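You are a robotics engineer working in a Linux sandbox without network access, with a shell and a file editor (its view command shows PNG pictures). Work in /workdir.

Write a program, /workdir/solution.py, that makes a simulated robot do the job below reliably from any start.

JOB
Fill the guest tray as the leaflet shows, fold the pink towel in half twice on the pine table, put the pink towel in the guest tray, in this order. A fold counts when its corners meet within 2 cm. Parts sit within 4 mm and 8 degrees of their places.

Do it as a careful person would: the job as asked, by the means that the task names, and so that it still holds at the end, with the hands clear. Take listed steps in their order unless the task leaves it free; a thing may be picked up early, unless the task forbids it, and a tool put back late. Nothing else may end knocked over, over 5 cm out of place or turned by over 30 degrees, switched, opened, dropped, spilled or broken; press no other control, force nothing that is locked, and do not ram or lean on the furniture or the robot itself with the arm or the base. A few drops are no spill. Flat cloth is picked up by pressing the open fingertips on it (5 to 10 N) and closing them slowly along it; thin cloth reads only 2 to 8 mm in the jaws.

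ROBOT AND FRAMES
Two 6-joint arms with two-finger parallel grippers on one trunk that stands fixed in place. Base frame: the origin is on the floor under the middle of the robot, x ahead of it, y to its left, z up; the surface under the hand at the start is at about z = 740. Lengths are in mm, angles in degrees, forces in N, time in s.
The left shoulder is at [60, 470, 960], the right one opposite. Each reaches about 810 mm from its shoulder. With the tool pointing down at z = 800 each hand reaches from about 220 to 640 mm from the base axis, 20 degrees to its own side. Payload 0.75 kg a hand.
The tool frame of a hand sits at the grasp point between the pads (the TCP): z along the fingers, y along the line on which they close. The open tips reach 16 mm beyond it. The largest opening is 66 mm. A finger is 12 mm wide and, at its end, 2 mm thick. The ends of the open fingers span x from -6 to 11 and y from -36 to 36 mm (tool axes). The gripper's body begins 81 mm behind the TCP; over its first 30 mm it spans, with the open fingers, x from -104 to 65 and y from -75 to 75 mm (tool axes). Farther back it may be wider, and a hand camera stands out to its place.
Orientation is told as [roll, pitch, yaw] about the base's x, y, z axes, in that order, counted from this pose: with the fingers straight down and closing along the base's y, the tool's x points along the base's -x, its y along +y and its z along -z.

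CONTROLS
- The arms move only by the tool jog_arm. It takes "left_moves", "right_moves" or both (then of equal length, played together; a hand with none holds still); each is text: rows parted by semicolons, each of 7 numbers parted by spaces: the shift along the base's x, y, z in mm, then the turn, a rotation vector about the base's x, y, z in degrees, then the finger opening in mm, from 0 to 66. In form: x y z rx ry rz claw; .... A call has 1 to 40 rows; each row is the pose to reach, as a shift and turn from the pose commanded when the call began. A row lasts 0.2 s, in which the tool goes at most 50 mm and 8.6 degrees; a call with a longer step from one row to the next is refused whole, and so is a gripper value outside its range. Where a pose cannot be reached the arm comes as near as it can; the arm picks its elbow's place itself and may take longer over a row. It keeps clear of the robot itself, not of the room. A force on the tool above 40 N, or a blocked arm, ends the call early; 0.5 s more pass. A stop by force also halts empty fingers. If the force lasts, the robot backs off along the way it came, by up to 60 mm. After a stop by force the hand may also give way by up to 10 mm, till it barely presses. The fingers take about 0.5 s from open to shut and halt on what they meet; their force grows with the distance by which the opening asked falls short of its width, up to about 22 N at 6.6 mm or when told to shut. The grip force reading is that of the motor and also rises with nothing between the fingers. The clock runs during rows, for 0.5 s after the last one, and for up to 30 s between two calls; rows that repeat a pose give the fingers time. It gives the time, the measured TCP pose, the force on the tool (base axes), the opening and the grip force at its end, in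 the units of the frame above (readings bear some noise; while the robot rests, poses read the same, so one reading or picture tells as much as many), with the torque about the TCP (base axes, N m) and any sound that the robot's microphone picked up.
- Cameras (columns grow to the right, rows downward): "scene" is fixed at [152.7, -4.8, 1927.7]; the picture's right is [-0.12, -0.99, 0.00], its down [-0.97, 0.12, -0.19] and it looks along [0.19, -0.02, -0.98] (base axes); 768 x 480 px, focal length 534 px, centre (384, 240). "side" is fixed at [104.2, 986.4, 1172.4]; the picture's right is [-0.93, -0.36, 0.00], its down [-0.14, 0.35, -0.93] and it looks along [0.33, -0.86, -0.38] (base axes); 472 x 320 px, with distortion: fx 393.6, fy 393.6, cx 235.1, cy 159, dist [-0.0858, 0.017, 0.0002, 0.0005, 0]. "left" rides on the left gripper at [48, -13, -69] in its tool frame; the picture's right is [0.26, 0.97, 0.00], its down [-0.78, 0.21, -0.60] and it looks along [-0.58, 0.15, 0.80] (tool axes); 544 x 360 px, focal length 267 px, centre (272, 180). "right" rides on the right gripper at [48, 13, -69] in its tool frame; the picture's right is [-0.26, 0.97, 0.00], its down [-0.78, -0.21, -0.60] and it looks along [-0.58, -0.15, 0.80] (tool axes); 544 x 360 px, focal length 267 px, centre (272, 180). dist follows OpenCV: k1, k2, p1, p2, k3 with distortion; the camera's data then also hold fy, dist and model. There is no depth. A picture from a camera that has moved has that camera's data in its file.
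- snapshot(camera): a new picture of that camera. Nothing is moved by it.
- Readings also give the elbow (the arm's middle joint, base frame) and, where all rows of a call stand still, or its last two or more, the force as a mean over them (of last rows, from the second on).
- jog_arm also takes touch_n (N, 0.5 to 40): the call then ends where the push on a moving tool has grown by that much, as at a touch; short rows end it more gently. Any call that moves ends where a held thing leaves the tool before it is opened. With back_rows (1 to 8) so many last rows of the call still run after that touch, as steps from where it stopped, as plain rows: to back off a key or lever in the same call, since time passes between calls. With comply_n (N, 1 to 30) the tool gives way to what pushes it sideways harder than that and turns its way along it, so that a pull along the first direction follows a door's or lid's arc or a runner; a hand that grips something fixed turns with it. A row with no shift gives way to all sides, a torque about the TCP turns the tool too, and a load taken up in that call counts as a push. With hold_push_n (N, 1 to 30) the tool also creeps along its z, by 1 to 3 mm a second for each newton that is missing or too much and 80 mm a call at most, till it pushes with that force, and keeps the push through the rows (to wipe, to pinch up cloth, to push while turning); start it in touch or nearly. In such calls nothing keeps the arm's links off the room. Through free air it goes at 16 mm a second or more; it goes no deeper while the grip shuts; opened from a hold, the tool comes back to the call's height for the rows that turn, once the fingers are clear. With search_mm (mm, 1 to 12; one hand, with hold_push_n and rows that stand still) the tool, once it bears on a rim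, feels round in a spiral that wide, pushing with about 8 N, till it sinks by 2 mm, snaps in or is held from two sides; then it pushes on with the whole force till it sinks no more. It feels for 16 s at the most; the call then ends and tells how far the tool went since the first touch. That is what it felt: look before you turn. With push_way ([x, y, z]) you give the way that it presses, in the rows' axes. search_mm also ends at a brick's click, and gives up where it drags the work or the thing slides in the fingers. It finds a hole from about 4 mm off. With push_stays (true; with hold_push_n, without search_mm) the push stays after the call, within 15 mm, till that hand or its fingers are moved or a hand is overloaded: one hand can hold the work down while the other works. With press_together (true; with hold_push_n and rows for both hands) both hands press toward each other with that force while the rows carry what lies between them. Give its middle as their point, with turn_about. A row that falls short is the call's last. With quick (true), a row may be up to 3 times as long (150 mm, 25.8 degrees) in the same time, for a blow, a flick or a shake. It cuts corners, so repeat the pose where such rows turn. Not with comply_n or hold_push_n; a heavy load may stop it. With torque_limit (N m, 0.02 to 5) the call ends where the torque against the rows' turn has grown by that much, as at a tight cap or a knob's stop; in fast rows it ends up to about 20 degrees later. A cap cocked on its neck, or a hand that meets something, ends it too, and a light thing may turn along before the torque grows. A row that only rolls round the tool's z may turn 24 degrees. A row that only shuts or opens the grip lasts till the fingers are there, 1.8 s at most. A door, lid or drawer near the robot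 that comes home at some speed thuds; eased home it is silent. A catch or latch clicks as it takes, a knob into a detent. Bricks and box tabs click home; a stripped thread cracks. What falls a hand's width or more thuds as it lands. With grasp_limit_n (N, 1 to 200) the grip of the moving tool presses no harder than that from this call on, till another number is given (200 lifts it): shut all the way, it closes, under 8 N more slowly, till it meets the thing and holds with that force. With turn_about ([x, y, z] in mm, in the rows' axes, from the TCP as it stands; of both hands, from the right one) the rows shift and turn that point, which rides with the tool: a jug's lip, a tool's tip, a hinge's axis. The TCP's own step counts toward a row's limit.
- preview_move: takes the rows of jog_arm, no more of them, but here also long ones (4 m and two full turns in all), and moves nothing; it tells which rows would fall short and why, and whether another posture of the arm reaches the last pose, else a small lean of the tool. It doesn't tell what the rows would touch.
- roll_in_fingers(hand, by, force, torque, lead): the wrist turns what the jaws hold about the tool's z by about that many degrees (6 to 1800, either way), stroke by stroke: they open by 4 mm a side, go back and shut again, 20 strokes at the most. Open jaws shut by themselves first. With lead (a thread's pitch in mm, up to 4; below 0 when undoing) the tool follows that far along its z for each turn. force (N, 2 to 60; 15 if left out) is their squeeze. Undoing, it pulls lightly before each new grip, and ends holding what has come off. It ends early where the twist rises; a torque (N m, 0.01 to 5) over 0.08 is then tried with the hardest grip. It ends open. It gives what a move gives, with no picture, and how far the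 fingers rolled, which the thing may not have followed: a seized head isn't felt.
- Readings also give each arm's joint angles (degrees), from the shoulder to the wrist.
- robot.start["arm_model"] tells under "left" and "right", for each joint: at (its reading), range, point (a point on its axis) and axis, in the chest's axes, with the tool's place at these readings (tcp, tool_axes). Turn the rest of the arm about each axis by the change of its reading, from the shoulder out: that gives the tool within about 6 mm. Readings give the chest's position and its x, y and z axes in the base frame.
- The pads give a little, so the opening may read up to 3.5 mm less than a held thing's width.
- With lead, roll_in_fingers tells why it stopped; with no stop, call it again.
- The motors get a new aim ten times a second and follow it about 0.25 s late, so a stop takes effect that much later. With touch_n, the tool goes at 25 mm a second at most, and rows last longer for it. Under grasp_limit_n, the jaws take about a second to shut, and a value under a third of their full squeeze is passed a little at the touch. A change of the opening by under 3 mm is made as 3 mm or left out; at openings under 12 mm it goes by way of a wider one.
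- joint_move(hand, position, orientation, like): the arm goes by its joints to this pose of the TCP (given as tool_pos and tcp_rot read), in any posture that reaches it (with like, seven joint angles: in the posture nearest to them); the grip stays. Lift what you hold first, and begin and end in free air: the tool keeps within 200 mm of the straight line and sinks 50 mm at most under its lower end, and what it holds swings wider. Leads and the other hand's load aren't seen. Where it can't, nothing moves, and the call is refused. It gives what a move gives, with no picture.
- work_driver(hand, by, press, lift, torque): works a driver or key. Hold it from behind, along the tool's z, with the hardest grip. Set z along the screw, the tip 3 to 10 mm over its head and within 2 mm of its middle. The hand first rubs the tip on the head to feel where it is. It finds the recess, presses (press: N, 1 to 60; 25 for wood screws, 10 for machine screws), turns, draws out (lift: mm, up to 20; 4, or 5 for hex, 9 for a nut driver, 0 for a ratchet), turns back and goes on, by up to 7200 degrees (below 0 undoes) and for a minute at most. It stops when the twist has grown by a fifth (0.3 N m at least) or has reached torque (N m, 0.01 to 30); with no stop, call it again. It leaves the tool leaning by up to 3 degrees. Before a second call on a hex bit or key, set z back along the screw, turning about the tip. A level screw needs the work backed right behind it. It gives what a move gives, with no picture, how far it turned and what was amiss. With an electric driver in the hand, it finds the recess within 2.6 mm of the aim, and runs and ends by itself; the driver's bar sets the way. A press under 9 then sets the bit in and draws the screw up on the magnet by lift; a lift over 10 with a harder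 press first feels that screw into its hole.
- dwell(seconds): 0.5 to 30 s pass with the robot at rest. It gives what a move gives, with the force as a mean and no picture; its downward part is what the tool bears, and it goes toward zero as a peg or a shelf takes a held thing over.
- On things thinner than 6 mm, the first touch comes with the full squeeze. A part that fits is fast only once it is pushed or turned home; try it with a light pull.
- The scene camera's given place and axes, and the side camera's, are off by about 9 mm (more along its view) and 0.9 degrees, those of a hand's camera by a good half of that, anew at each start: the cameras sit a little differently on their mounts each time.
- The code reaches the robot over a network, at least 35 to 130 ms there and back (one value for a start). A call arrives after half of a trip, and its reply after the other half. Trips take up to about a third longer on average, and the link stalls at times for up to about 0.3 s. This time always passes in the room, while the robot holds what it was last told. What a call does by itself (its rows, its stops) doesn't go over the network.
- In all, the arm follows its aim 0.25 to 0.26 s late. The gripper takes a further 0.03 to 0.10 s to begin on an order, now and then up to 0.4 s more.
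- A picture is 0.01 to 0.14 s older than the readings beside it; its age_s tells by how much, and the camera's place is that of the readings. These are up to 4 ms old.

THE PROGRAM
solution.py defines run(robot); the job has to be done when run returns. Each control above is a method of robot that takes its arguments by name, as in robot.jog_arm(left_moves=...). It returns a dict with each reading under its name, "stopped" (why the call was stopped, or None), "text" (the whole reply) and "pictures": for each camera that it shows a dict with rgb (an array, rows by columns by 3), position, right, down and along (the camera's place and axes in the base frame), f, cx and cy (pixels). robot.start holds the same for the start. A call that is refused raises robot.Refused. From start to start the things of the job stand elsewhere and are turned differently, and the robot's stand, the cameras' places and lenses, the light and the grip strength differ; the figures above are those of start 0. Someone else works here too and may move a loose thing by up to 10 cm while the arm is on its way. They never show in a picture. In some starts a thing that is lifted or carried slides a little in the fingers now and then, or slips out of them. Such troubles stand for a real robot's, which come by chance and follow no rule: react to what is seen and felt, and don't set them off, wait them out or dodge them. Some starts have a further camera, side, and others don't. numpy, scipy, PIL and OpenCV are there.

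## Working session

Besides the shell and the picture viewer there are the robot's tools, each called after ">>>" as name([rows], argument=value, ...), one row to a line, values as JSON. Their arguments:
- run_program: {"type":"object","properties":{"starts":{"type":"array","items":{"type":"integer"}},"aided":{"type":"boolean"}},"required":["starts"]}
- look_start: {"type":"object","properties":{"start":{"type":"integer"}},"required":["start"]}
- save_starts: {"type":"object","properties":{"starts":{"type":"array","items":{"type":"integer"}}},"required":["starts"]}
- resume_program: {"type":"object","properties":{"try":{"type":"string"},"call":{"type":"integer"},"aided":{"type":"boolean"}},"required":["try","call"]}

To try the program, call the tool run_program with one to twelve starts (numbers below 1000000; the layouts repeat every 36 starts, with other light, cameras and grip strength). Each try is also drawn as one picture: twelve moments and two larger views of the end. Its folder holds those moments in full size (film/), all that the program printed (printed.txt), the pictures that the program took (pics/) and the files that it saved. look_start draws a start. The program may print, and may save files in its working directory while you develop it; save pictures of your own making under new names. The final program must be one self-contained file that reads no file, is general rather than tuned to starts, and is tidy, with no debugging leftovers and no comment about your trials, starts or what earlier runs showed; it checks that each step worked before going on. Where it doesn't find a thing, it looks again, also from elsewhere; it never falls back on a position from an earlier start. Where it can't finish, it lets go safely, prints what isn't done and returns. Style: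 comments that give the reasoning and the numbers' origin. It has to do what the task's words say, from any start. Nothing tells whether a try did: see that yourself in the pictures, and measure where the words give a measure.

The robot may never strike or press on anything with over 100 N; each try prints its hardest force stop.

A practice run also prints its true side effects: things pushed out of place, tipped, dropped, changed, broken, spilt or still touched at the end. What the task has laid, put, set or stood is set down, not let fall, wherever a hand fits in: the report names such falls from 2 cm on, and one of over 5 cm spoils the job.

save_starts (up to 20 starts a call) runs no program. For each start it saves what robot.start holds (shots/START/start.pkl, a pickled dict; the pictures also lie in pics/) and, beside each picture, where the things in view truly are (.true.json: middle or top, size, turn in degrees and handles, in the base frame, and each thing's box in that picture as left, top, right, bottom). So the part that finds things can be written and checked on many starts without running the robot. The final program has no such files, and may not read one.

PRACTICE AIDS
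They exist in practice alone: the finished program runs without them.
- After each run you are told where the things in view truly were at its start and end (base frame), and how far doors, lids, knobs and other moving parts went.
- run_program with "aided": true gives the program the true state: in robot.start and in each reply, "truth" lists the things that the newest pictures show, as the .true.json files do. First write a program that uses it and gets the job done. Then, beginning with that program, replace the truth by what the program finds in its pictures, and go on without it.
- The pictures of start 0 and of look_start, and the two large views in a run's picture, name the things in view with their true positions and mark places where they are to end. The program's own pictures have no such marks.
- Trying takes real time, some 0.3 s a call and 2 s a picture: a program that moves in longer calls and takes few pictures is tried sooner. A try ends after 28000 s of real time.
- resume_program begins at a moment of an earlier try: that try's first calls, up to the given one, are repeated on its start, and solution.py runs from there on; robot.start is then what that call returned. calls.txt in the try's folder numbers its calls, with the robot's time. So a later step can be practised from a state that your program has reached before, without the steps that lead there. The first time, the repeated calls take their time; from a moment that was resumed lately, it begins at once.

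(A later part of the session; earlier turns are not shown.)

```bash
cd /workdir; cat src/60_cloth.py; sed -n 1,330p src/70_towel.py
```

```text
# --------------------------------------------------------------------------
# The towel in pictures
# --------------------------------------------------------------------------

LENGTH, WIDTH, LAYER = 432.0, 272.0, 6.0     # of the towel, measured lying flat
DIAGONAL = np.hypot(LENGTH, WIDTH)
AHEAD, LEFT = np.eye(3)[:2]


def level(v):
    return unit(np.asarray(v) * [1, 1, 0])


class Corner:
    """A corner of cloth that lies so thick, and the ways that its two edges run."""

    def __init__(self, place, edges, thickness):
        self.place, self.edges, self.thickness = place, np.array(edges), thickness

    @property
    def inward(self):
        return unit(self.edges.sum(0))

    def beside(self, edge, distance):
        """The point so far along one of its edges, and the way into the cloth there."""
        along, other = self.edges[edge], self.edges[1 - edge]
        return self.place + distance * along, unit(other - along * (along @ other))

    def edge_offsets(self, view, points, outward, reach):
        """How far outside each point the pink ends, and whether that is clear to see."""
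        line = np.arange(-reach - 6, reach + 6.1, 0.5)
        # An edge shows its foot to an eye outside it, and else its top.
        height = 1 if (view.pose()[0] - self.place) @ outward > 0 else self.thickness
        uv = view.project(points[:, None] + line[:, None] * outward + height * UP)
        pink = sample(view.likeness("pink"), uv)
        # The thin shadow along an edge is as dark as the robot, but not as wide.
        thin = 5 if view.hand else 2
        robot = grown(~grown(~grown(view.likeness("robot"), 1), thin), thin)
        bare = (1 - pink) * (sample(np.float32(robot), uv) < 0.5)
        pink, bare = (ndimage.uniform_filter1d(v * view.within(uv, 0), 10) for v in (pink, bare))
        fall = pink[:, :-10] * bare[:, 10:]
        weight = np.maximum(fall - 0.7 * fall.max(1, keepdims=True), 1e-9)
        return weight @ line[5:-5] / weight.sum(1), fall.max(1) > 0.4

    def fit(self, view, reach, lengths=(90, 90)):
        """Fit a line to so much of each edge, and move to where they cross. A curled
        tip is thus taken as if it lay flat. Returns how many edges were found."""
        lines, count = [], 0
        for edge, other, length in zip(self.edges, self.edges[::-1], lengths):
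            outward = unit(edge * (edge @ other) - other)
            along = np.arange(10, length + 1, 2.0)
            offsets, found = self.edge_offsets(view, self.place + along[:, None] * edge, outward, reach)
            terms, line = np.stack([np.ones(len(along)), along], 1), np.zeros(2)
            if found.sum() >= 8:
                line[0] = np.median(offsets[found])
                for noise in (6, 4, 2, 1.5, 1.5):
                    weights = found / (1 + ((offsets - terms @ line) / noise) ** 2)
                    # A short piece tells little of the slope, so that is drawn toward the old one.
                    line = np.linalg.solve(terms.T @ (weights[:, None] * terms) + np.diag([0, 400]), terms.T @ (weights * offsets))
                good = (found & (np.abs(offsets - terms @ line) < 2.5)).sum() >= max(8, 0.6 * found.sum())
                line, count = line * good, count + good
            lines.append((self.place + line[0] * outward, unit(edge + line[1] * outward)))
        (a, u), (b, v) = lines
        self.place, self.edges = a + u * np.cross(b - a, v)[2] / np.cross(u, v)[2], np.array([u, v])
        return count

    def layers(self, view):
        """The corners that show from above a stack: the top layer's first, then those of the outline."""
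        line = np.arange(-15, 55, 0.5)
        grid = self.place + line[:, None, None] * self.edges[0] + line[:, None] * self.edges[1]
        uv = view.project(grid + self.thickness * UP)
        shade, pink = sample(np.log(view.planes[1]), uv), sample(view.likeness("pink"), uv) > 0.5
        # The top layer ends at a step of shade, which is sharper than a shadow and twice as steep as the pile's grain.
        fine, coarse = (ndimage.gaussian_gradient_magnitude(shade, blur) for blur in (1.5, 5))
        patches = blobs(~grown(~pink | (fine - coarse > 0.011), 3))
        if not patches:
            raise Failed("a corner of the towel is not where it was")
        top, cloth = grown(max(patches, key=lambda patch: patch[-50:, -50:].sum()), 6), grown(blobs(~grown(~pink, 3))[0], 3)
        return np.array([at_height(view.hit(uv[mask][(grid[mask] @ ([share, 1 - share] @ self.edges)).argmin()],
                                            self.place[2] + height * self.thickness), self.place[2])
                         for mask, share, height in ((top, 0.5, 1), (cloth, 0.3, 0.6), (cloth, 0.5, 0.6), (cloth, 0.7, 0.6))])


def gap(points):
    """The greatest distance between any two."""
    return max(norm(a - b) for a, b in itertools.combinations(points, 2))


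class Shape:
    """The towel's outline in a picture of the scene camera, as points on the table."""

    def __init__(self, view):
        self.view = view
        pink = np.uint8(cv2.resize(view.likeness("pink"), None, fx=3, fy=3) > 0.5)
        pink = cv2.morphologyEx(pink, cv2.MORPH_OPEN, np.ones((7, 7)))
        outlines = [view.hit((contour[:, 0] - 1) / 3, TABLE_Z + LAYER / 2) * [1, 1, 0] + TABLE_Z * UP
                    for contour in cv2.findContours(pink, cv2.RETR_EXTERNAL, cv2.CHAIN_APPROX_NONE)[0]]
        areas = [cv2.contourArea(np.float32(points[:, :2])) * (150 < points[:, 0].mean() < 950) for points in outlines]
        if max(areas, default=0) < 4000:
            raise Failed("the towel is not to be seen")
        self.outline, self.area = outlines[np.argmax(areas)], max(areas)

    def tip(self, way):
        """The outline's farthest point in a direction, and the way into the cloth from there."""
        reach = self.outline @ way
        k = reach.argmax()
        points = np.roll(self.outline, -k, axis=0)
        beyond = np.nonzero(np.linalg.norm(points - points[0], axis=1) > 45)[0]
        chord = level(points[beyond[0]] - points[beyond[-1]])
        inward = np.cross(UP, chord)
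        inward *= -np.sign(inward @ way)
        near = np.vstack([points[:beyond[0]], points[beyond[-1]:]])
        depth = near @ inward
        return near[depth < depth.min() + 3].mean(0), inward

    def seam(self, start, way):
        """How plainly the edge of one layer on another runs on from here, about that way."""
        shade, plainest = np.log(self.view.planes[1]), 0.0
        for turn in range(-20, 21, 2):
            line = start + 1.5 * LAYER * UP + np.arange(16, 86, 2)[:, None, None] * (rot_z(turn) @ way)
            profile = np.median(sample(shade, self.view.project(line + np.arange(-12, 13)[:, None] * (rot_z(turn + 90) @ way))), axis=0)
            plainest = max(plainest, np.abs(profile[4:-4] - (profile[:-8] + profile[8:]) / 2).max())
        return plainest

    def uppermost(self, apexes):
        """Of two overlapping triangles, the upper one's edge runs on from the notch
        between their apexes. Returns the keys of those that may be on top."""
        ends = np.array(list(apexes.values()))
        i, j = sorted(np.linalg.norm(self.outline - end, axis=1).argmin() for end in ends)
        arc = self.outline[i:j + 1] if j - i < len(self.outline) / 2 else np.vstack([self.outline[j:], self.outline[:i]])
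        depths = np.abs(np.cross(arc - ends[0], unit(ends[1] - ends[0]))[:, 2])
        if not 100 < norm(ends[1] - ends[0]) < 300 or depths.max() < 10:
            return list(apexes)
        notch = arc[depths.argmax()]
        log('  seams',[round(1000*self.seam(notch, unit(notch - a))) for a in apexes.values()])
        return [max(apexes, key=lambda key: self.seam(notch, unit(notch - apexes[key])))]

    def has(self, corner, reach=30):
        """Fit a corner that is known to within `reach`, and tell whether the cloth fills it."""
        corner.fit(self.view, reach)
        fitted = corner.fit(self.view, 12) == 2 and abs(corner.edges[0] @ corner.edges[1]) < 0.4
        # Blur and curl round a corner off by up to 10 mm; a dog-ear takes more.
        corner.gap = np.linalg.norm(self.outline - corner.place, axis=1).min()
        return fitted and np.linalg.norm(self.outline - corner.place, axis=1).min() < 13

    def hides(self, corner):
        """Whether an arm is in the way of seeing this corner."""
        around = corner.place + np.array([15 * toward(angle) for angle in range(0, 360, 30)])
        return sample(self.view.likeness("robot"), self.view.project(around)).mean() > 0.25

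    def corners(self, thickness):
        """The corners of the rectangle round it, each fitted to its own edges: near right,
        far right, far left and near left. One that the cloth does not fill is None."""
        box = cv2.boxPoints(cv2.minAreaRect(np.float32(self.outline[:, :2])))
        box = np.array([at_height(p, TABLE_Z) for p in sorted(box, key=lambda p: heading(p - box.mean(0)))])
        corners = [Corner(box[k], [unit(box[j] - box[k]) for j in (k - 1, (k + 1) % 4)], thickness) for k in range(4)]
        return [corner if self.has(corner) else None for corner in corners]


# --------------------------------------------------------------------------
# Spreading, folding and stowing the towel
# --------------------------------------------------------------------------

TIPS = np.array([2.5, 0.0, TIP])         # the middle between the fingertips, in tool axes
# The towel is strung out along this x, from where it hangs to where the left hand ends.
STRING_X, HANG_Y, STRING_END = 390.0, -10.0, 480.0
# How far inside a tip or an edge the inner finger pins the cloth. Less slips out.
STRIP_DEPTH, EDGE_DEPTH, TIP_DEPTH = 30.0, 38.0, 40.0
# How far along an edge from its corner one layer is held, and the packet. Held
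# nearer to its middle, the packet hangs straighter, but its corners droop and are tucked in.
BESIDE, ASIDE = 20.0, 43.0
# The pinch of the packet, told for one corner of the outer fingertip: how far inside the edge and how high it
# is, the opening, and the tool's lean, tilt and yaw. An edge clings to the tip that pushes it, and pushed along
# the table it would crumple. So the tip goes the way of a page being turned, toward the waiting inner finger.
PAGE_PUSH = [(depth, 1, OPEN, 24, 0, 8) for depth in (-20, -20, -20, -20, -20, -13, -6, 0, 5, 9, 9)]
# The lowest layer lies only on the very end of the tip. Tilting about the one corner puts the other 6 mm over it.
PAGE_TURN = [(11, 10, 60, 20, 0, 10), (14, 20, 55, 15, 0, 12), (19, 28, 50, 12, 3, 14), (25, 32, 45, 10, 10, 16),
             (29, 33, 42, 10, 18, 16), (31, 34, 40, 10, 26, 16), (32, 34, 38, 10, 35, 14), (32, 34, 35, 10, 35, 7),
             (32, 34, 30, 10, 35, 0), (33, 34, 22, 10, 35, 0), *((34, 34, opening, 10, 35, 0) for opening in (14, 5, 0, 0))]
PAGE_BACK = [(*row, 10, 35, 0) for row in ((33, 35, 10), (30, 35, 22), (24, 33, 36), (15, 28, 48), (7, 24, 56))]
HANG_LEAN = 28
MEET = 20.0                              # the job's measure for a fold
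V=dict(land1=31,span=12,aside=55,depth=30,h2=18,brush=22,rim=3,thick=9.7,swerve=20,drag=20)


def tips(hand):
    return hand.place + hand.axes @ TIPS


def over(spot, axes, height, opening=0.0):
    """The pose with the fingertips round a spot, the lower one so high over the table."""
    lowest = (np.vstack([finger_section(side, opening, 0) for side in (-1, 1)]) @ axes[2]).min()
    return at_height(spot - axes @ TIPS, TABLE_Z + height - lowest), axes


def leant(axes, inward, lean):
    """These tool axes, with the fingers pointing so much more inward."""
    return rot_vec(lean * np.cross(inward, UP)) @ axes


def page_pose(edge, inward, row):
    """The pose for a row of the packet's pinch, at an edge that lies so."""
    depth, height, opening, lean, tilt, yaw = row
    axes = rot_z(yaw) @ leant(tool_axes(heading(inward) - 90, tilt, 180), inward, lean)
    corner = edge + depth * inward + 5 * np.cross(inward, UP) + (height + 0.7) * UP
    return corner - axes @ finger_section(1, opening, 0)[2], axes, opening


def page_held(edge, inward, further, higher, lean=HANG_LEAN):
    """The pose that holds the packet's end so much further in and higher up than it was pinched."""
    depth, height, opening, _, tilt, yaw = PAGE_TURN[-1]
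    return page_pose(edge, inward, (depth + further, height + higher, opening, lean, tilt, yaw))


class Spoilt(Failed):
    """A fold has come out badly, and only spreading the towel again helps."""


class Stance:
    """Where a hand holds cloth, with the jaws closing along `inward`. The fingers
    point that way by one of the `leans`, the first if possible. With flip = -1
    the cloth has been turned over, so that the fingers have changed sides."""

    def __init__(self, spot, inward, leans, flip=1, opening=0.0, height=0.0):
        self.spot, self.inward, self.leans, self.flip = spot, inward, leans, flip
        self.opening, self.height = opening, height

    def axes(self, way, tilt, lean):
        return leant(tool_axes(heading(self.inward) + 90 * way * self.flip, tilt), self.inward, lean)


class Folder:
    """The towel begins as a heap, in which no corner can be told. But the lowest
    point of a hanging cloth is a corner, and the lowest point when it hangs by
    a corner is the opposite one. From those two it is spread, then folded."""

    def __init__(self, table):
        self.table, self.rig, self.world = table, table.rig, table.world
        self.folds = 0                       # 3 once it has been laid in the tray
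        self.centre = None                   # of the towel, as last seen lying
        # The folds cover three corners: the two at the strip's right end, and the upper one at its left end,
        # which is kept as its distance from the lower one along the end.
        self.lowest, self.second, self.skew = None, None, 0.0
        self.rounds = self.mishaps = 0       # the latter counts failed rounds in a row

    @property
    def home(self):
        """Where the near right corner is to lie: within both hands' reach, and clear of the tray."""
        return np.array([320.0, max(-8, self.table.tray.corners()[:, 1].max() + 80), TABLE_Z])

    # ---- holding cloth

    def strain(self, hand, pose, opening, heights):
        """How hard a pose is on the wrist; infinite if it is out of reach or something is in the way."""
        # The robot keeps its hands off its own platform, which ends at x = 250.
        if not (hand.can_reach(*pose) and hand.can_reach(*raised(pose, 40))) or (pose[0] - 60 * pose[1][:, 2])[0] < 256:
            return np.inf
        if self.table.clearance(gripper_points(hand, opening), raised(pose, 1), heights) < 0:
            return np.inf
        q = hand.joints(*pose) - hand.zero
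        return 0.03 * abs(q[5]) + 0.5 * np.maximum([abs(q[5]) - 145, 50 - q[2], 25 - q[4], abs(q[3]) - 80], 0).sum()

    def choose(self, hand, *stances):
        """The cheapest tool axes for one hold through these stances, and their cost. A tilt
        about the closing line gains reach; it is the same in all, or the cloth would be wrung."""
        heights, best = self.table.heights(heap=0), (np.inf, None)
        for tilt, way in sorted(itertools.product(range(-44, 45, 4), (1, -1)), key=lambda pair: abs(pair[0])):
            cost, chosen = abs(tilt), []
            for stance in stances:
                if cost < best[0]:
                    options = [(abs(lean - stance.leans[0]), stance.axes(way, tilt, lean)) for lean in stance.leans]
                    more, axes = min(((more + self.strain(hand, over(stance.spot, axes, stance.height, stance.opening),
                                                          stance.opening, heights), axes) for more, axes in options),
                                     key=lambda pair: pair[0])
                    cost, chosen = cost + more, chosen + [axes]
            if cost < best[0]:
                best = (cost, chosen)
        return best

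    def plan(self, hand, *stances):
        cost, chosen = self.choose(hand, *stances)
        if cost == np.inf:
            raise Failed("the towel lies out of the %s hand's reach" % hand.name)
        log('  plan',hand.name,'cost %.0f'%cost,[(round(np.degrees(np.arcsin(a[:,2]@s.inward))),np.int32(hand.joints(*over(s.spot,a,0))).tolist()) for a,s in zip(chosen,stances)])
        return chosen

    def pinch(self, holds, depth, opening, force=7.0, under=0.0):
        """The inner finger pins the cloth so deep inside an edge, while the outer one
        sweeps over the table and lifts the edge against it. Each hand's hold is
        the edge, the way inward, and the tool's axes. Layers so thick `under` it are left lying."""
        rig = self.rig
        rows = {hand: [(*over(edge + (depth - abs(axes[:, 1] @ inward) * width / 2) * inward, axes, 1 + under, width), width)
                       for width in np.linspace(opening, 0, 9)] for hand, (edge, inward, axes) in holds.items()}
        self.table.travel({hand: (*raised(poses[0], 45), poses[0][2]) for hand, poses in rows.items()}, 20)
        for hand, poses in rows.items():
            rig.approach(hand, raised(poses[0], 3))
        # Five rows give the push time to find the table, whose height is known to 3 mm.
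        rig.play({hand: poses[:1] * 4 + poses + poses[-1:] for hand, poses in rows.items()}, False,
                 hold_push_n=force, push_way=[0, 0, -1])
        rig.expect({})
        if any(hand.opening for hand in rows):
            rig.grip({hand: 0 for hand in rows}, 3)
        log('  closed',[(h.width,round((tips(h)-e)@u),round(tips(h)[2]-740)) for h,(e,u,s) in holds.items()])
        for hand in rows:
            rig.jump(hand, *raised(hand.pose(), 30))
        self.check(*rows)

    def check(self, *hands):
        """One layer reads 2.2 mm or more in the jaws."""
        if self.rig.stopped:
            raise Failed(self.rig.stopped)
        for hand in hands:
            if hand.width < 1.0:
                raise Failed("the %s hand has lost the towel" % hand.name)

    def haul(self, paths, step=28.0):
        self.rig.move(paths, step, free=False)
        self.check(*paths)
        self.rig.expect({hand: path[-1] for hand, path in paths.items()})

    def release(self, outward, brush=22):
        """The pinch in reverse: the inner finger stays, and the cloth unrolls after the outer one."""
        self.rig.play({hand: [(at_height(hand.place + way * opening / 2, hand.place[2] + abs(hand.axes[2, 1]) * opening / 2),
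                               hand.axes, opening) for opening in (11, 22, 33, 44)] for hand, way in outward.items()}, False)
        # On its way out, the inner finger brushes down a flap that has stayed upright.
        self.rig.move({hand: [(hand.place + brush * way + 2 * UP, hand.axes), (hand.place + (brush + 8) * way + 60 * UP, hand.axes)]
                       for hand, way in outward.items()}, 15, free=False)

    def inspect(self, goals):
        """Measure each hand's corner from close by, with the wrist as it will be at work. Returns the views."""
        self.table.travel({hand: (*self.table.look_pose(hand, corner.place + 30 * corner.inward, axes, 190), OPEN)
                           for hand, (corner, axes) in goals.items()}, 20)
        views = {hand: self.world.look(hand.name) for hand in goals}
        for hand, (corner, _) in goals.items():
            was=corner.place
            corner.fit(views[hand], 20)
            n=corner.fit(views[hand], 8)
            log('  inspect',hand.name,n,corner.place-was,cerr(corner))
            if n < (1 if self.mishaps else 2):
                raise Failed("a corner of the towel is not where it was")
        return views

    def stack(self, hand, corner, axes=DOWN):
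        """The corners that show in a stack of them, the top one first."""
        return corner.layers(self.inspect({hand: (corner, axes)})[hand])

    def demand(self, corners, within):
        """Make sure that these corners meet. If they do not, the towel is to be spread out anew."""
        seen(self,corners)
        if gap(corners) > within:
            raise Spoilt("its corners lie %.0f mm apart" % gap(corners))

    # ---- spreading

    def take_tip(self, hand, shape, ways, under=0.0):
        """Pinch the outline's farthest point in the first of these ways that the hand
        can reach. Returns whether there was one."""
        for way in ways:
            tip, inward = shape.tip(toward(way))
            cost, chosen = self.choose(hand, Stance(tip + 10 * inward, inward, (5, 10, 15, 20), opening=56))
            if cost < np.inf:
                log('  take',hand.name,tip,heading(inward),'cost %.0f'%cost)
                self.pinch({hand: (tip, inward, chosen[0])}, TIP_DEPTH, 56, under=under)
                return True
        return False

    def take_ridge(self, hand, shape):
        """Press both fingers on the cloth, well inside its outline, and shut them evenly.
        A sweep from the edge would drag the tray along. Returns whether a place was in reach."""
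        inside = CELL * ndimage.distance_transform_edt(self.table.towel & (self.table.heights(heap=0, margin=20) < TABLE_Z + BOARD_Z))
        for least, turn in itertools.product((0.9, 0.5), 50 * self.rounds + np.arange(0, 180, 45)):
            spots = GROUND[inside > least * inside.max()]
            for spot in spots[np.argsort(np.linalg.norm(spots - hand.shoulder, axis=1))[:1]]:
                cost, chosen = self.choose(hand, Stance(spot, toward(turn), (0,), opening=OPEN, height=BOARD_Z + 2))
                if cost < np.inf:
                    log('  ridge',spot,turn)
                    pose = over(spot, chosen[0], HEAP_HEIGHT, OPEN)
                    self.table.travel({hand: (*pose, OPEN)}, 20)
                    # The push finds the cloth at 16 mm/s or more, which takes up to 20 rows.
                    openings = [OPEN] * 21 + [*np.linspace(OPEN, 0, 12)]
                    for _ in range(4):    # the robot breaks off where a rising fold falls back
                        self.rig.play({hand: [(*pose, opening) for opening in openings]}, False, hold_push_n=8, push_way=[0, 0, -1])
                        if not self.rig.stopped:
                            break
                        pose, openings = hand.pose(), np.linspace(hand.width, 0, 9)
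                    self.rig.jump(hand, *raised(hand.pose(), 30))
                    self.check(hand)
                    return True
        return False

    def fetch(self, shape):
        """What lies on the tray, or out of the left hand's reach, the right one brings to the middle of the table."""
        right = self.rig.right
        if not (not self.on_tray(shape) and self.take_tip(right, shape, range(90, 450, 45))
                or self.take_ridge(right, shape) or self.take_tip(right, shape, range(90, 450, 45))):
            raise Failed("the towel lies out of reach")
        # It is lifted clear of the bottles before it goes sideways.
        self.haul({right: [raised(right.pose(), 200), over(right.place, tool_axes(right.bearing(right.place), 25), 480)]})
        self.put_down(right, np.array([STRING_X, 110, TABLE_Z]))

    def on_tray(self, shape):
        inside = (shape.outline - self.table.tray.place) @ self.table.tray.pose()[1]
        return (np.abs(inside[:, :2]) < TRAY_HALF - 20).all(1).any()

    def put_down(self, hand, spot):
        axes = tool_axes(hand.bearing(spot), 30)
        self.rig.move({hand: [over(spot, axes, height) for height in (max(tips(hand)[2] - TABLE_Z, 50), 50)]}, 28, free=False)
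        self.rig.grip({hand: 40}, 2)
        self.rig.move({hand: [raised(hand.pose(), 70)]}, 20)

    def string_out(self):
        """Let the towel hang from the left hand, and lay it down as a rope along y."""
        left = self.rig.left
        top, end = np.array([STRING_X, HANG_Y, TABLE_Z + DIAGONAL + 35]), np.array([STRING_X, STRING_END, TABLE_Z + 25])
        hanging, upright = tool_axes(left.bearing(top), 20), tool_axes(0)
        self.haul({left: [raised(left.pose(), 150), (top, hanging)]}, 35)
        self.rig.robot.dwell(seconds=1)
        self.haul({left: [(top - 25 * UP, hanging), (top + 330 * LEFT - 400 * UP, upright), (end, upright)]})

    def take_diagonal(self, shape):
        """Get two opposite corners into the hands. Returns how much cloth is between them."""
        left, right = self.rig.hands
        # After a failed round it lies along y. Taken by its ends again, it would keep the same tangle.
        first = 180 + (35, -20, 0, 20, -35)[self.rounds % 5] if self.rounds else 125
        # Folded, it is taken by its top corner alone.
        folded, self.folds = self.folds, 0
        first, under = {1: (135, LAYER), 2: (225, 3 * LAYER)}.get(folded, (first, 0))
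        if self.on_tray(shape) or not self.take_tip(left, shape, first + np.arange(0, 360, 30), under):
            self.fetch(shape)
            raise Failed("the towel had to be fetched")
        for _ in range(4):
            self.string_out()
            shape = Shape(self.world.look("scene"))
            length = norm((shape.tip(-LEFT)[0] - tips(left))[:2])
            show(self.table,'strung %.0f'%length)
            if length > DIAGONAL - TIP_DEPTH - 25:
                if not self.take_tip(right, shape, [-90]):
                    break
                return length - TIP_DEPTH
            self.release({left: LEFT})
            if not self.take_tip(left, shape, [-90]):
                break
        raise Failed("no two opposite corners of the towel were found")

    def pair(self, axes, x, height, span):
        """A pose for each hand, so far apart along y, over the towel's place."""
        middle = self.home[1] + LENGTH / 2
        return {hand: over(np.array([x, middle + hand.side * span / 2, 0]), axes[hand], height) for hand in self.rig.hands}

    def haul_pair(self, axes, *legs):
        poses = [self.pair(axes, *leg) for leg in legs]
        self.haul({hand: [pose[hand] for pose in poses] for hand in self.rig.hands})

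    def swing_pair(self, axes, *rows):
        poses = [self.pair(axes, *row) for row in rows]
        self.rig.play({hand: [pose[hand] for pose in poses] for hand in self.rig.hands}, False, quick=True)
        self.check(*self.rig.hands)

    def lay_out(self, axes, span, *legs):
        """Let the towel hang between the hands, just clear of the table, then sweep it away from the
        robot and go on through these (x, height). At 325 mm/s the lower edge trails; slowly, it tucks under."""
        if tips(self.rig.left)[2] < TABLE_Z + 200:
            self.haul_pair(axes, (410, 200, span - 20))
        self.haul_pair(axes, (340, 335, span - 15), (260, 330, span), (255, 290, span))
        self.rig.robot.dwell(seconds=1)
        self.swing_pair(axes, *((x, height, span) for x, height in ((320, 245), (385, 200), (440, 165), (475, 142), (495, 130))))
        self.haul_pair(axes, *((x, height, span) for x, height in legs))

    def lay_triangles(self, span):
        """Laid down by its diagonal, the towel is two triangles, one partly on the other. Returns
        the upper one's apex, and the hand whose corner shares a short edge with that."""
        rig, (left, right) = self.rig, self.rig.hands
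        axes = {left: tool_axes(0, 5), right: tool_axes(0, 20)}
        for slack in (90, 200):
            # Slack and a shake let both triangles drop; taut, they would stay rolled up.
            self.haul_pair(axes, (420, 250, span - 110), (410, 380 + slack / 3, span - slack))
            self.swing_pair(axes, *((410 + x, 380 + slack / 3 + z, span - slack) for x, z in ([(60, -40)] * 2 + [(-50, 30)] * 2) * 2 + [(0, 0)]))
            self.lay_out(axes, span - 10, (515, 80), (530, 35))
            shape = Shape(self.world.look("scene"))
            apexes = {hand: shape.tip(toward(180 - 35 * hand.side))[0] for hand in rig.hands}
            show(self.table,'triangle')
            for hand in shape.uppermost(apexes):
                edges = np.array([at_height(tips(other), TABLE_Z) - apexes[hand] for other in (self.partner(hand), hand)])
                apex = Corner(apexes[hand], unit(edges), LAYER)
                ok=shape.has(apex,20)
                log('  apex',hand.name,np.int32(np.linalg.norm(edges, axis=1)),ok,round(apex.gap),cerr(apex))
                if ok and (np.abs(np.linalg.norm(edges, axis=1) - [LENGTH - 45, WIDTH - 50]) < [60, 100]).all():
```

```bash
cd /workdir; sed -n 330,610p src/70_towel.py; cat dev/off.py; cat dev/pk.py; cat dev/show.py
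```

```text
                if ok and (np.abs(np.linalg.norm(edges, axis=1) - [LENGTH - 45, WIDTH - 50]) < [60, 100]).all():
                    return apex, hand
        raise Failed("the towel has not opened")

    def partner(self, hand):
        return self.rig.right if hand is self.rig.left else self.rig.left

    def spread(self, shape):
        """Get a long edge into the hands, and lay the towel out by it."""
        apex, taker = self.lay_triangles(self.take_diagonal(shape))
        keeper = self.partner(taker)
        edge, inward = apex.beside(0, BESIDE + 2)
        end = Stance(self.home + [200, LENGTH / 2 + taker.side * (LENGTH / 2 - 21), 0], level([-1, -taker.side, 0]), (6, 12, 0), -1, height=25)
        taking, laying = self.plan(taker, Stance(edge + 10 * inward, inward, (4, 8, 12), opening=56), end)
        self.haul({taker: [over(tips(taker), taker.axes, 12)]})
        self.release({taker: taker.side * LEFT})
        self.pinch({taker: (edge, inward, taking)}, TIP_DEPTH, 56)
        self.lay_out({taker: laying, keeper: keeper.axes}, LENGTH - 60, (510, 70), (520, 25))
        self.release({taker: -end.inward, keeper: keeper.side * LEFT})

    # ---- folding

    def home_corners(self):
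        """The two near corners as they are meant to lie."""
        return {self.rig.right: Corner(self.home, [LEFT, AHEAD], LAYER),
                self.rig.left: Corner(self.home + LENGTH * LEFT, [AHEAD, -LEFT], LAYER)}

    @staticmethod
    def near_edge(hand, corner):
        """Where a hand holds the near edge beside its corner, and the way into the cloth there."""
        return corner.beside(0 if hand.side < 0 else 1, BESIDE)

    def landing(self, hand, corner):
        """Where a hand lets go of a corner, so that it falls on this one."""
        edge, inward = self.near_edge(hand, corner)
        return Stance(edge + V['land1'] * inward + (V['span'] / 2 * hand.side - 10) * LEFT, inward, (-15, -10), height=16)

    def first_stances(self, hand, corner):
        edge, inward = self.near_edge(hand, corner)
        return Stance(edge + 14 * inward, inward, (5, 9), opening=48), self.landing(hand, self.home_corners()[hand])

    def first_fold(self, held):
        """Pick the towel up by the corners of a long edge, lay half of it down, and bring
        those corners back onto the other two. That makes a strip along y."""
        rig = self.rig
        plans = {hand: self.plan(hand, *self.first_stances(hand, corner)) for hand, corner in held.items()}
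        seen = {hand: corner.place for hand, corner in held.items()}
        self.inspect({hand: (corner, plans[hand][0]) for hand, corner in held.items()})
        self.pinch({hand: (*self.near_edge(hand, corner), plans[hand][0]) for hand, corner in held.items()}, EDGE_DEPTH, 48)
        axes, span = {hand: plans[hand][1] for hand in rig.hands}, norm(tips(rig.left) - tips(rig.right)) - 10
        for _ in range(3):
            self.lay_out(axes, span, (495, 100))
            shape, lower = Shape(self.world.look("scene")), self.home_corners()
            ok=[shape.has(corner, 45) or shape.hides(corner) for corner in lower.values()]
            show(self.table,'half %s %s'%(ok,[(c.place,round(c.gap),cerr(c)) for c in lower.values()]))
            if all(ok) and self.long_edge(lower):
                break
        else:
            raise Failed("the towel does not hang flat")
        for hand in rig.hands:    # the scene camera errs here as it did at the corners now held
            lower[hand].place = lower[hand].place + held[hand].place - seen[hand]
        # The hands stop short, where the lower corners still show, since those may have been dragged.
        self.haul({hand: [over(self.landing(hand, corner).spot + short * AHEAD, axes[hand], height)
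                          for short, height in ((90, 92), (60, 66), (35, 38))] for hand, corner in lower.items()}, 20)
        for hand, corner in lower.items():
            was=corner.place
            n=corner.fit(self.world.look(hand.name), 16, (44, 80) if hand is rig.left else (80, 44))
            log('  hover',hand.name,n,corner.place-was,cerr(corner))
        ends = {hand: self.landing(hand, corner) for hand, corner in lower.items()}
        self.haul({hand: [over(end.spot, axes[hand], end.height + more) for more in (10, 0)] for hand, end in ends.items()}, 12)
        log('  landed',[(np.round(h.place-over(e.spot,axes[h],e.height)[0],1).tolist(),h.width) for h,e in ends.items()]); show(self.table,'landed')
        self.release({hand: -end.inward for hand, end in ends.items()})
        self.lowest = lower[rig.right]

    def turn_over(self, hand, goal):
        """Swing the held end of the strip through an arch, a little lower than half the strip is long."""
        start, path = tips(hand), []
        for t in np.linspace(0, 1, 15)[1:]:
            done = (1 - np.cos(np.pi * t)) / 4 + t / 2
            path.append(over(start + done * (goal[0] + goal[1] @ TIPS - start), hand.between(hand.pose(), goal, done)[1],
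                             150 * np.sin(np.pi * t) + 20 + 16 * t))
        self.rig.play({hand: path}, False)
        self.check(hand)

    def second_fold(self, corners):
        """The left end goes onto the right one. Only the left hand reaches both."""
        left, right = self.rig.hands
        self.second = self.stack(right, corners[0])[0]
        self.demand([self.lowest.place, self.second], MEET)
        self.table.park(right)

        def stances(middle):
            # The inner layer has the shorter way round the fold and comes out 15 mm longer. Each end gets half of that.
            (edge, inward), (along, back) = corners[3].beside(0, V['aside']), self.lowest.edges[::-1]
            return (Stance(edge + 10 * inward, inward, (14,), opening=44),
                    Stance(middle + (V['aside'] - 4 - self.skew / 2) * along + (V['depth'] - 13) * back, back, (15, 10, 5, 0, -5, -10), -1, height=V['h2']))

        taking, laying = self.plan(left, *stances(corners[0].place))
        middle = self.stack(left, corners[0], laying).mean(0)
        ends = self.stack(left, corners[3], taking)
        self.skew = (ends[0] - ends[3]) @ corners[3].edges[0]
        self.demand(ends, MEET)
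        source, target = stances(middle)
        taking, laying = self.plan(left, source, target)
        self.pinch({left: (*corners[3].beside(0, V['aside']), taking)}, V['depth'], V['depth'] + 14, 5)
        self.turn_over(left, over(target.spot, laying, 0))
        self.haul({left: [over(target.spot, laying, target.height)]}, 8)
        log('  landed',left.place-over(target.spot,laying,target.height)[0],left.width)
        self.release({left: -target.inward}, V['brush'])

    # ---- stowing

    def open_end(self):
        """Where the packet is taken, and the way into it, turned as far as the wrist needs."""
        edge, heights = self.lowest.place + ASIDE * self.lowest.edges[1] - V['rim'] * LEFT, self.table.heights(heap=0)
        for angle in min(heading(self.lowest.edges[0]), 95) - np.arange(0, 16, 3):
            poses = [page_pose(edge, toward(angle), row) for row in (PAGE_PUSH[0], PAGE_TURN[1])]
            if all(self.strain(self.rig.right, pose[:2], pose[2], heights) < np.inf for pose in poses):
                return edge, toward(angle)
        raise Spoilt("it lies out of the right hand's reach")

    def take_packet(self):
        """Get all four layers of the open end between the right hand's fingers, and let the packet hang."""
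        rig, right = self.rig, self.rig.right
        edge, inward = self.open_end()
        push = [page_pose(edge, inward, row) for row in PAGE_PUSH]
        self.table.travel({right: (*raised(push[0], 45), OPEN)}, 20)
        rig.approach(right, raised(push[0], 3))
        # The tip has to meet the lowest layer, 6 mm thick, so it is pressed on the table.
        rig.play({right: push}, False, hold_push_n=3, push_way=[0, 0, -1])
        edge = edge + (right.place[2] - push[-1][0][2] + 1) * UP
        log('  pushed rim %.0f dz %.1f'%(rim(edge,inward),edge[2]-740))
        rig.play({right: [page_pose(edge, inward, row) for row in PAGE_TURN]}, False)
        stage(self,'closed')
        self.check(right)
        self.haul({right: [page_held(edge, inward, 25, 56, 14)]}, 20)
        # With the end lifted, the table shows where it lay, unless a layer has stayed there.
        view = self.world.look("right")
        below = [edge + depth * inward + aside * np.cross(inward, UP) + LAYER * UP for depth in (25, 30, 35) for aside in range(-20, 6, 5)]
        stayed = sample(view.likeness("pink"), view.project(below)).mean()
        log('  lifted',right.width,'stayed %.2f'%stayed,'MISS'*bool(missed()),stack())
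        # Four layers read 8 to 9 mm, and more if one is doubled back.
        if stayed > 0.35 or right.width > V['thick']:
            self.haul({right: [page_held(edge, inward, 0, 0, 10)]}, 12)
            self.turn_down(edge, inward)
            raise Spoilt("its layers did not come evenly between the fingers")
        self.haul({right: [page_held(edge, inward, 100, 228)]}, 22)

    def turn_down(self, edge, inward):
        """Let the held end fall back after the outer finger, and draw the hand off."""
        right = self.rig.right
        self.rig.play({right: [page_pose(edge, inward, row) for row in PAGE_BACK]}, False)
        self.rig.move({right: [(right.place - back * inward + up * UP, right.axes) for back, up in ((18, 6), (30, 60))]}, 12, free=False)

    def lay_packet(self, edge, inward):
        """Lay the hanging packet down briskly, fold first, so that its open end comes to lie at this edge."""
        right = self.rig.right
        # Held off its middle, it hangs askew. So the sweep begins further to the right.
        aside = V['swerve'] * np.cross(inward, UP)
        # The hand draws back as fast as it sinks, and drags the packet a little. Slack would rise in a hump.
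        d=V['drag']
        sweep = [page_held(edge + share * aside, inward, further+d, higher) for further, higher, share
                 in ((165, 223, 1), (120, 163, 1), (75, 118, 0.7), (45, 83, 0.4), (25, 58, 0.2))]
        self.haul({right: sweep[:1]}, 22)
        self.rig.robot.dwell(seconds=1)
        stage(self,'hang')
        self.rig.play({right: sweep[1:]}, False, quick=True)
        self.haul({right: [page_held(edge, inward, 5, 20, 16), page_held(edge, inward, 0, 0, 10)]}, 20)
        stage(self,'laid')
        self.turn_down(edge, inward)

    def stow(self, corner):
        """Take the packet by its open end, which locks the corners together, and lay it along the bay."""
        shown = self.stack(self.rig.right, corner)
        third = shown[0] + self.skew * corner.edges[1] - 6 * corner.edges[0]
        self.demand([self.lowest.place, self.second, third, *shown], MEET - 3)
        self.take_packet()
        place, axes = self.table.tray.pose()
        # The end falls 4 mm beyond its aim.
        self.lay_packet(place + axes @ (TOWEL_BAY[0] + [4 - LENGTH / 4, WIDTH / 4 - 2 - ASIDE, 1]), level(axes[:, 0]))

    # ---- judging, and the next step

    @staticmethod
    def long_edge(corners):
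        one, other = corners.values()
        return bool(one and other) and abs(norm(one.place - other.place) - LENGTH) < 28

    @staticmethod
    def measures(shape, corners, length, width):
        """Whether the towel lies as a rectangle of this size along y and x, with all four corners."""
        if None in corners:
            return False
        sides = [norm(corners[k].place - corners[k - 1].place) for k in range(4)]
        log('  sides',np.int32(sides),'area %.2f'%(shape.area/length/width))
        return (max(abs(sides[0] - length), abs(sides[2] - length) - 15, abs(sides[1] - width), abs(sides[3] - width)) < 22
                and 0.93 < shape.area / (length * width) < 1.2)

    def check_stowed(self, shape):
        """It has to lie within the bay's walls, with its corners together."""
        place, axes = self.table.tray.pose()
        inside = ((shape.outline - place) @ axes - TOWEL_BAY[0])[:, :2]
        log('  inside',inside.min(0),inside.max(0),'area %.2f'%(shape.area / (LENGTH * WIDTH / 4)))
        if (np.abs(inside) > TOWEL_BAY[1] + 12).any() or not 0.9 < shape.area / (LENGTH * WIDTH / 4) < 1.4:
            raise Spoilt("it does not lie flat in the tray")
        near = inside[(inside @ [-1, 1]).argmax()]
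        corner = Corner(place + axes @ (TOWEL_BAY[0] + [*near, 0]), [level(axes[:, 0]), level(-axes[:, 1])], 4 * LAYER)
        self.demand(self.stack(self.rig.right, corner, tool_axes(heading(axes[:, 0]))), MEET)

    def step(self, shape):
        """Do what comes next for the towel as it lies. Returns whether the work is done."""
        left, right = self.rig.hands
        corners = shape.corners(LAYER * 2 ** min(self.folds, 2))
        show(self.table,'STEP folds %d area %.2f %s'%(self.folds,shape.area/LENGTH/WIDTH,[c and round(c.gap) for c in corners]))
        if self.mishaps > 2:                 # as it lies, it is no use trying again
            corners = [None] * 4
        near = {right: corners[0], left: corners[3]}
        if self.folds == 3 and self.mishaps <= 2:
            self.check_stowed(shape)
            return True
        if self.folds == 2 and self.measures(shape, corners, LENGTH / 2 + 8, WIDTH / 2 + 8):
            checkpoint('fold2_%d'%self.rounds,self)
            self.stow(corners[0])
            self.folds = 3
        elif self.folds == 1 and self.measures(shape, corners, LENGTH, WIDTH / 2 + 4):
            checkpoint('fold1_%d'%self.rounds,self)
            self.second_fold(corners)
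            self.folds = 2
        elif (shape.area > 0.7 * LENGTH * WIDTH and self.long_edge(near)
              and all(self.choose(hand, *self.first_stances(hand, corner))[0] < np.inf for hand, corner in near.items())):
            checkpoint('flat_%d'%self.rounds,self)
            self.folds = 0
            self.first_fold(near)
            self.folds = 1
        else:
            self.spread(shape)
        return False

    def recover(self):
        """After a mishap: lay down what is still held."""
        for hand in self.rig.hands:
            if hand.opening == 0 and hand.width < 1.0:
                self.rig.grip({hand: 40})
                self.rig.move({hand: [raised(hand.pose(), 50)]}, 20)
        holding = [hand for hand in self.rig.hands if hand.opening == 0]
        for hand in holding:
            high = tips(hand)[2] > TABLE_Z + 70
            if high:
                self.put_down(hand, np.array([STRING_X + 30, 150 + 130 * hand.side, TABLE_Z]))
            else:
                self.rig.move({hand: [over(tips(hand), hand.axes, 8)]}, 10, free=False)
                self.release({hand: level(self.centre - tips(hand)) * -1})

    def find(self):
        """The towel's shape as the scene camera shows it, or else a hand's."""
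        view = self.table.overview()
        self.table.follow(view, self.table.tray)
        for view in itertools.chain([view], self.table.tour()):
            with contextlib.suppress(Failed):
                return Shape(view)
        raise Failed("the towel is not to be seen")

    def work(self):
        trouble = "it does not come to lie as it should"
        for self.rounds in range(60):
            shape = self.find()
            self.centre = shape.outline.mean(0)
            try:
                if self.step(shape):
                    return
                self.mishaps = 0
            except Failed as failure:
                trouble, self.mishaps = str(failure), 3 if isinstance(failure, Spoilt) else (self.mishaps + 1) % 4
                log('FAILED',trouble)
                with contextlib.suppress(Failed):
                    self.recover()
        raise Failed("the towel is not %s: %s" % ("folded" if self.folds < 2 else "in the tray", trouble))
# offline helper: load the dev build and checkpoints
import os,sys,glob,re,types
os.environ['LOGFILE']='/dev/null'
os.system('cd /workdir; cat src/*.py dev/hooks.py dev/show.py > /tmp/devsol.py')
exec(compile(open('/tmp/devsol.py').read(),'/tmp/devsol.py','exec'))
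sys.path.insert(0,'/workdir/dev'); from pk import load
class Dummy: Refused=RuntimeError; start={}
def ck(path): return restore(Dummy(),path)
def view_of(F,r):
    h=F.world.cameras[r['cam']].holder
    if h: h.q=r['q'].copy(); h.width=r['width']
    return F.world.take_in(r['cam'],r['pic'])
def tc(r):
    for t in r['truth'] or []:
        if t['name']=='pink towel' and 'own_corners' in t: return np.array(t['own_corners'])
# pk.py RUNDIR scale cols idx... : recorded pictures -> view/a.png
import pickle,cv2,numpy as np,sys
def load(d):
    R=[];f=open('/workdir/runs/%s/log.pkl'%d,'rb')
    while True:
        try:R.append(pickle.load(f))
        except EOFError:return R
if __name__=='__main__':
    R=load(sys.argv[1]);k=float(sys.argv[2]);c=int(sys.argv[3]);ims=[]
    for n in sys.argv[4:]:
        r=R[int(n)];im=r['pic']['rgb']
        if r['cam']=='scene': im=im[110:380,130:538]
        ims.append(cv2.putText(cv2.resize(im,(int(544*k),int(360*k)),interpolation=cv2.INTER_CUBIC),n,(2,16),0,.6,(0,0,255),2))
    ims+=[ims[0]*0]*(-len(ims)%c)
    cv2.imwrite('/workdir/view/a.png',np.vstack([np.hstack(ims[k:k+c]) for k in range(0,len(ims),c)])[...,::-1])
def corners_(): return np.array(TRUTH['pink towel']['own_corners']) if 'pink towel' in TRUTH else None
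def cerr(corner):
    c=corners_()
    if c is None: return ''
    d=corner.place-c; d=d[np.linalg.norm(d[:,:2],axis=1)<35]
    return 'err %s'%np.int32(d.round()).tolist()
def show(T,n):
    if 'pink towel' in TRUTH and not n.startswith(('STEP','strung','tri')): film(T,'scene')
    c=corners_(); t=''
    if c is not None:
        D=np.linalg.norm((c[:,None]-c)[...,:2],axis=2); o=np.argsort(c[:,2]+1e3*(c[:,1]>c[:,1].min()+120)); c=c[o]
        t='open %.2f '%TRUTH['pink towel']['lies_open']
        if D.max()<70: t+='stack %s %s max %.0f'%(np.int32(c[0]).tolist(),np.int32(c[1:]-c[0]).tolist(),D.max())
        elif np.sort(D,1)[:,1].max()<60: t+='pairs %s %s'%(np.int32(c[1]-c[0]).tolist(),np.int32(c[3]-c[2]).tolist())
        else: t+=str(np.int32(c).tolist())
    log(n,'t%.0f'%T.rig.time,t,[h.width for h in T.rig.hands])
i_=lambda v:np.int32(np.round(v)).tolist()
ORDER=[]
def stack(fresh=False):
    c=corners_()
    if c is None: return ''
    if fresh or not ORDER: ORDER[:]=np.argsort(c[:,2])
    c=c[ORDER]; return '%s %s max %.0f'%(i_(c[0]-[0,0,740]),i_(c[1:]-c[0]),np.linalg.norm((c[:,None]-c)[...,:2],axis=2).max())
def spread_(): c=corners_(); return np.linalg.norm((c[:,None]-c)[...,:2],axis=2).max()
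def rim(edge,inward):
    c=corners_()
    return 99 if c is None else (c[c[:,2].argmin()]-edge)@inward-3
def stage(F,name,cam='scene'):
    if corners_() is not None: film(F.table,cam)
    log('  '+name,F.rig.right.width,'SHORT'*F.rig.short,stack())
def missed(): return corners_() is not None and corners_()[:,2].min()<762
def endlook(F,p,inward):
    if corners_() is None: return
    T=F.table; H=F.rig.right
    T.travel({H:(*T.look_pose(H,p+15*(inward+np.cross(inward,UP)),tool_axes(heading(inward)-35,10),170),OPEN)},20); stage(F,'end','right')
def seen(F,pts):
    c=corners_(); pts=np.array(pts); t=''
    if c is not None:
        c=c[np.linalg.norm((c-pts[0])[:,:2],axis=1)<80]; c=c[np.argsort(c[:,2])]
        t='true %.0f %s'%(gap(c[:,:2]) if len(c)>1 else 99,str(i_((c-pts[0])[:,:2])).replace(' ',''))
    log('  SEEN%d %.0f %s'%(F.folds,gap(pts),str(i_((pts[1:]-pts[0])[:,:2])).replace(' ','')),t)
```

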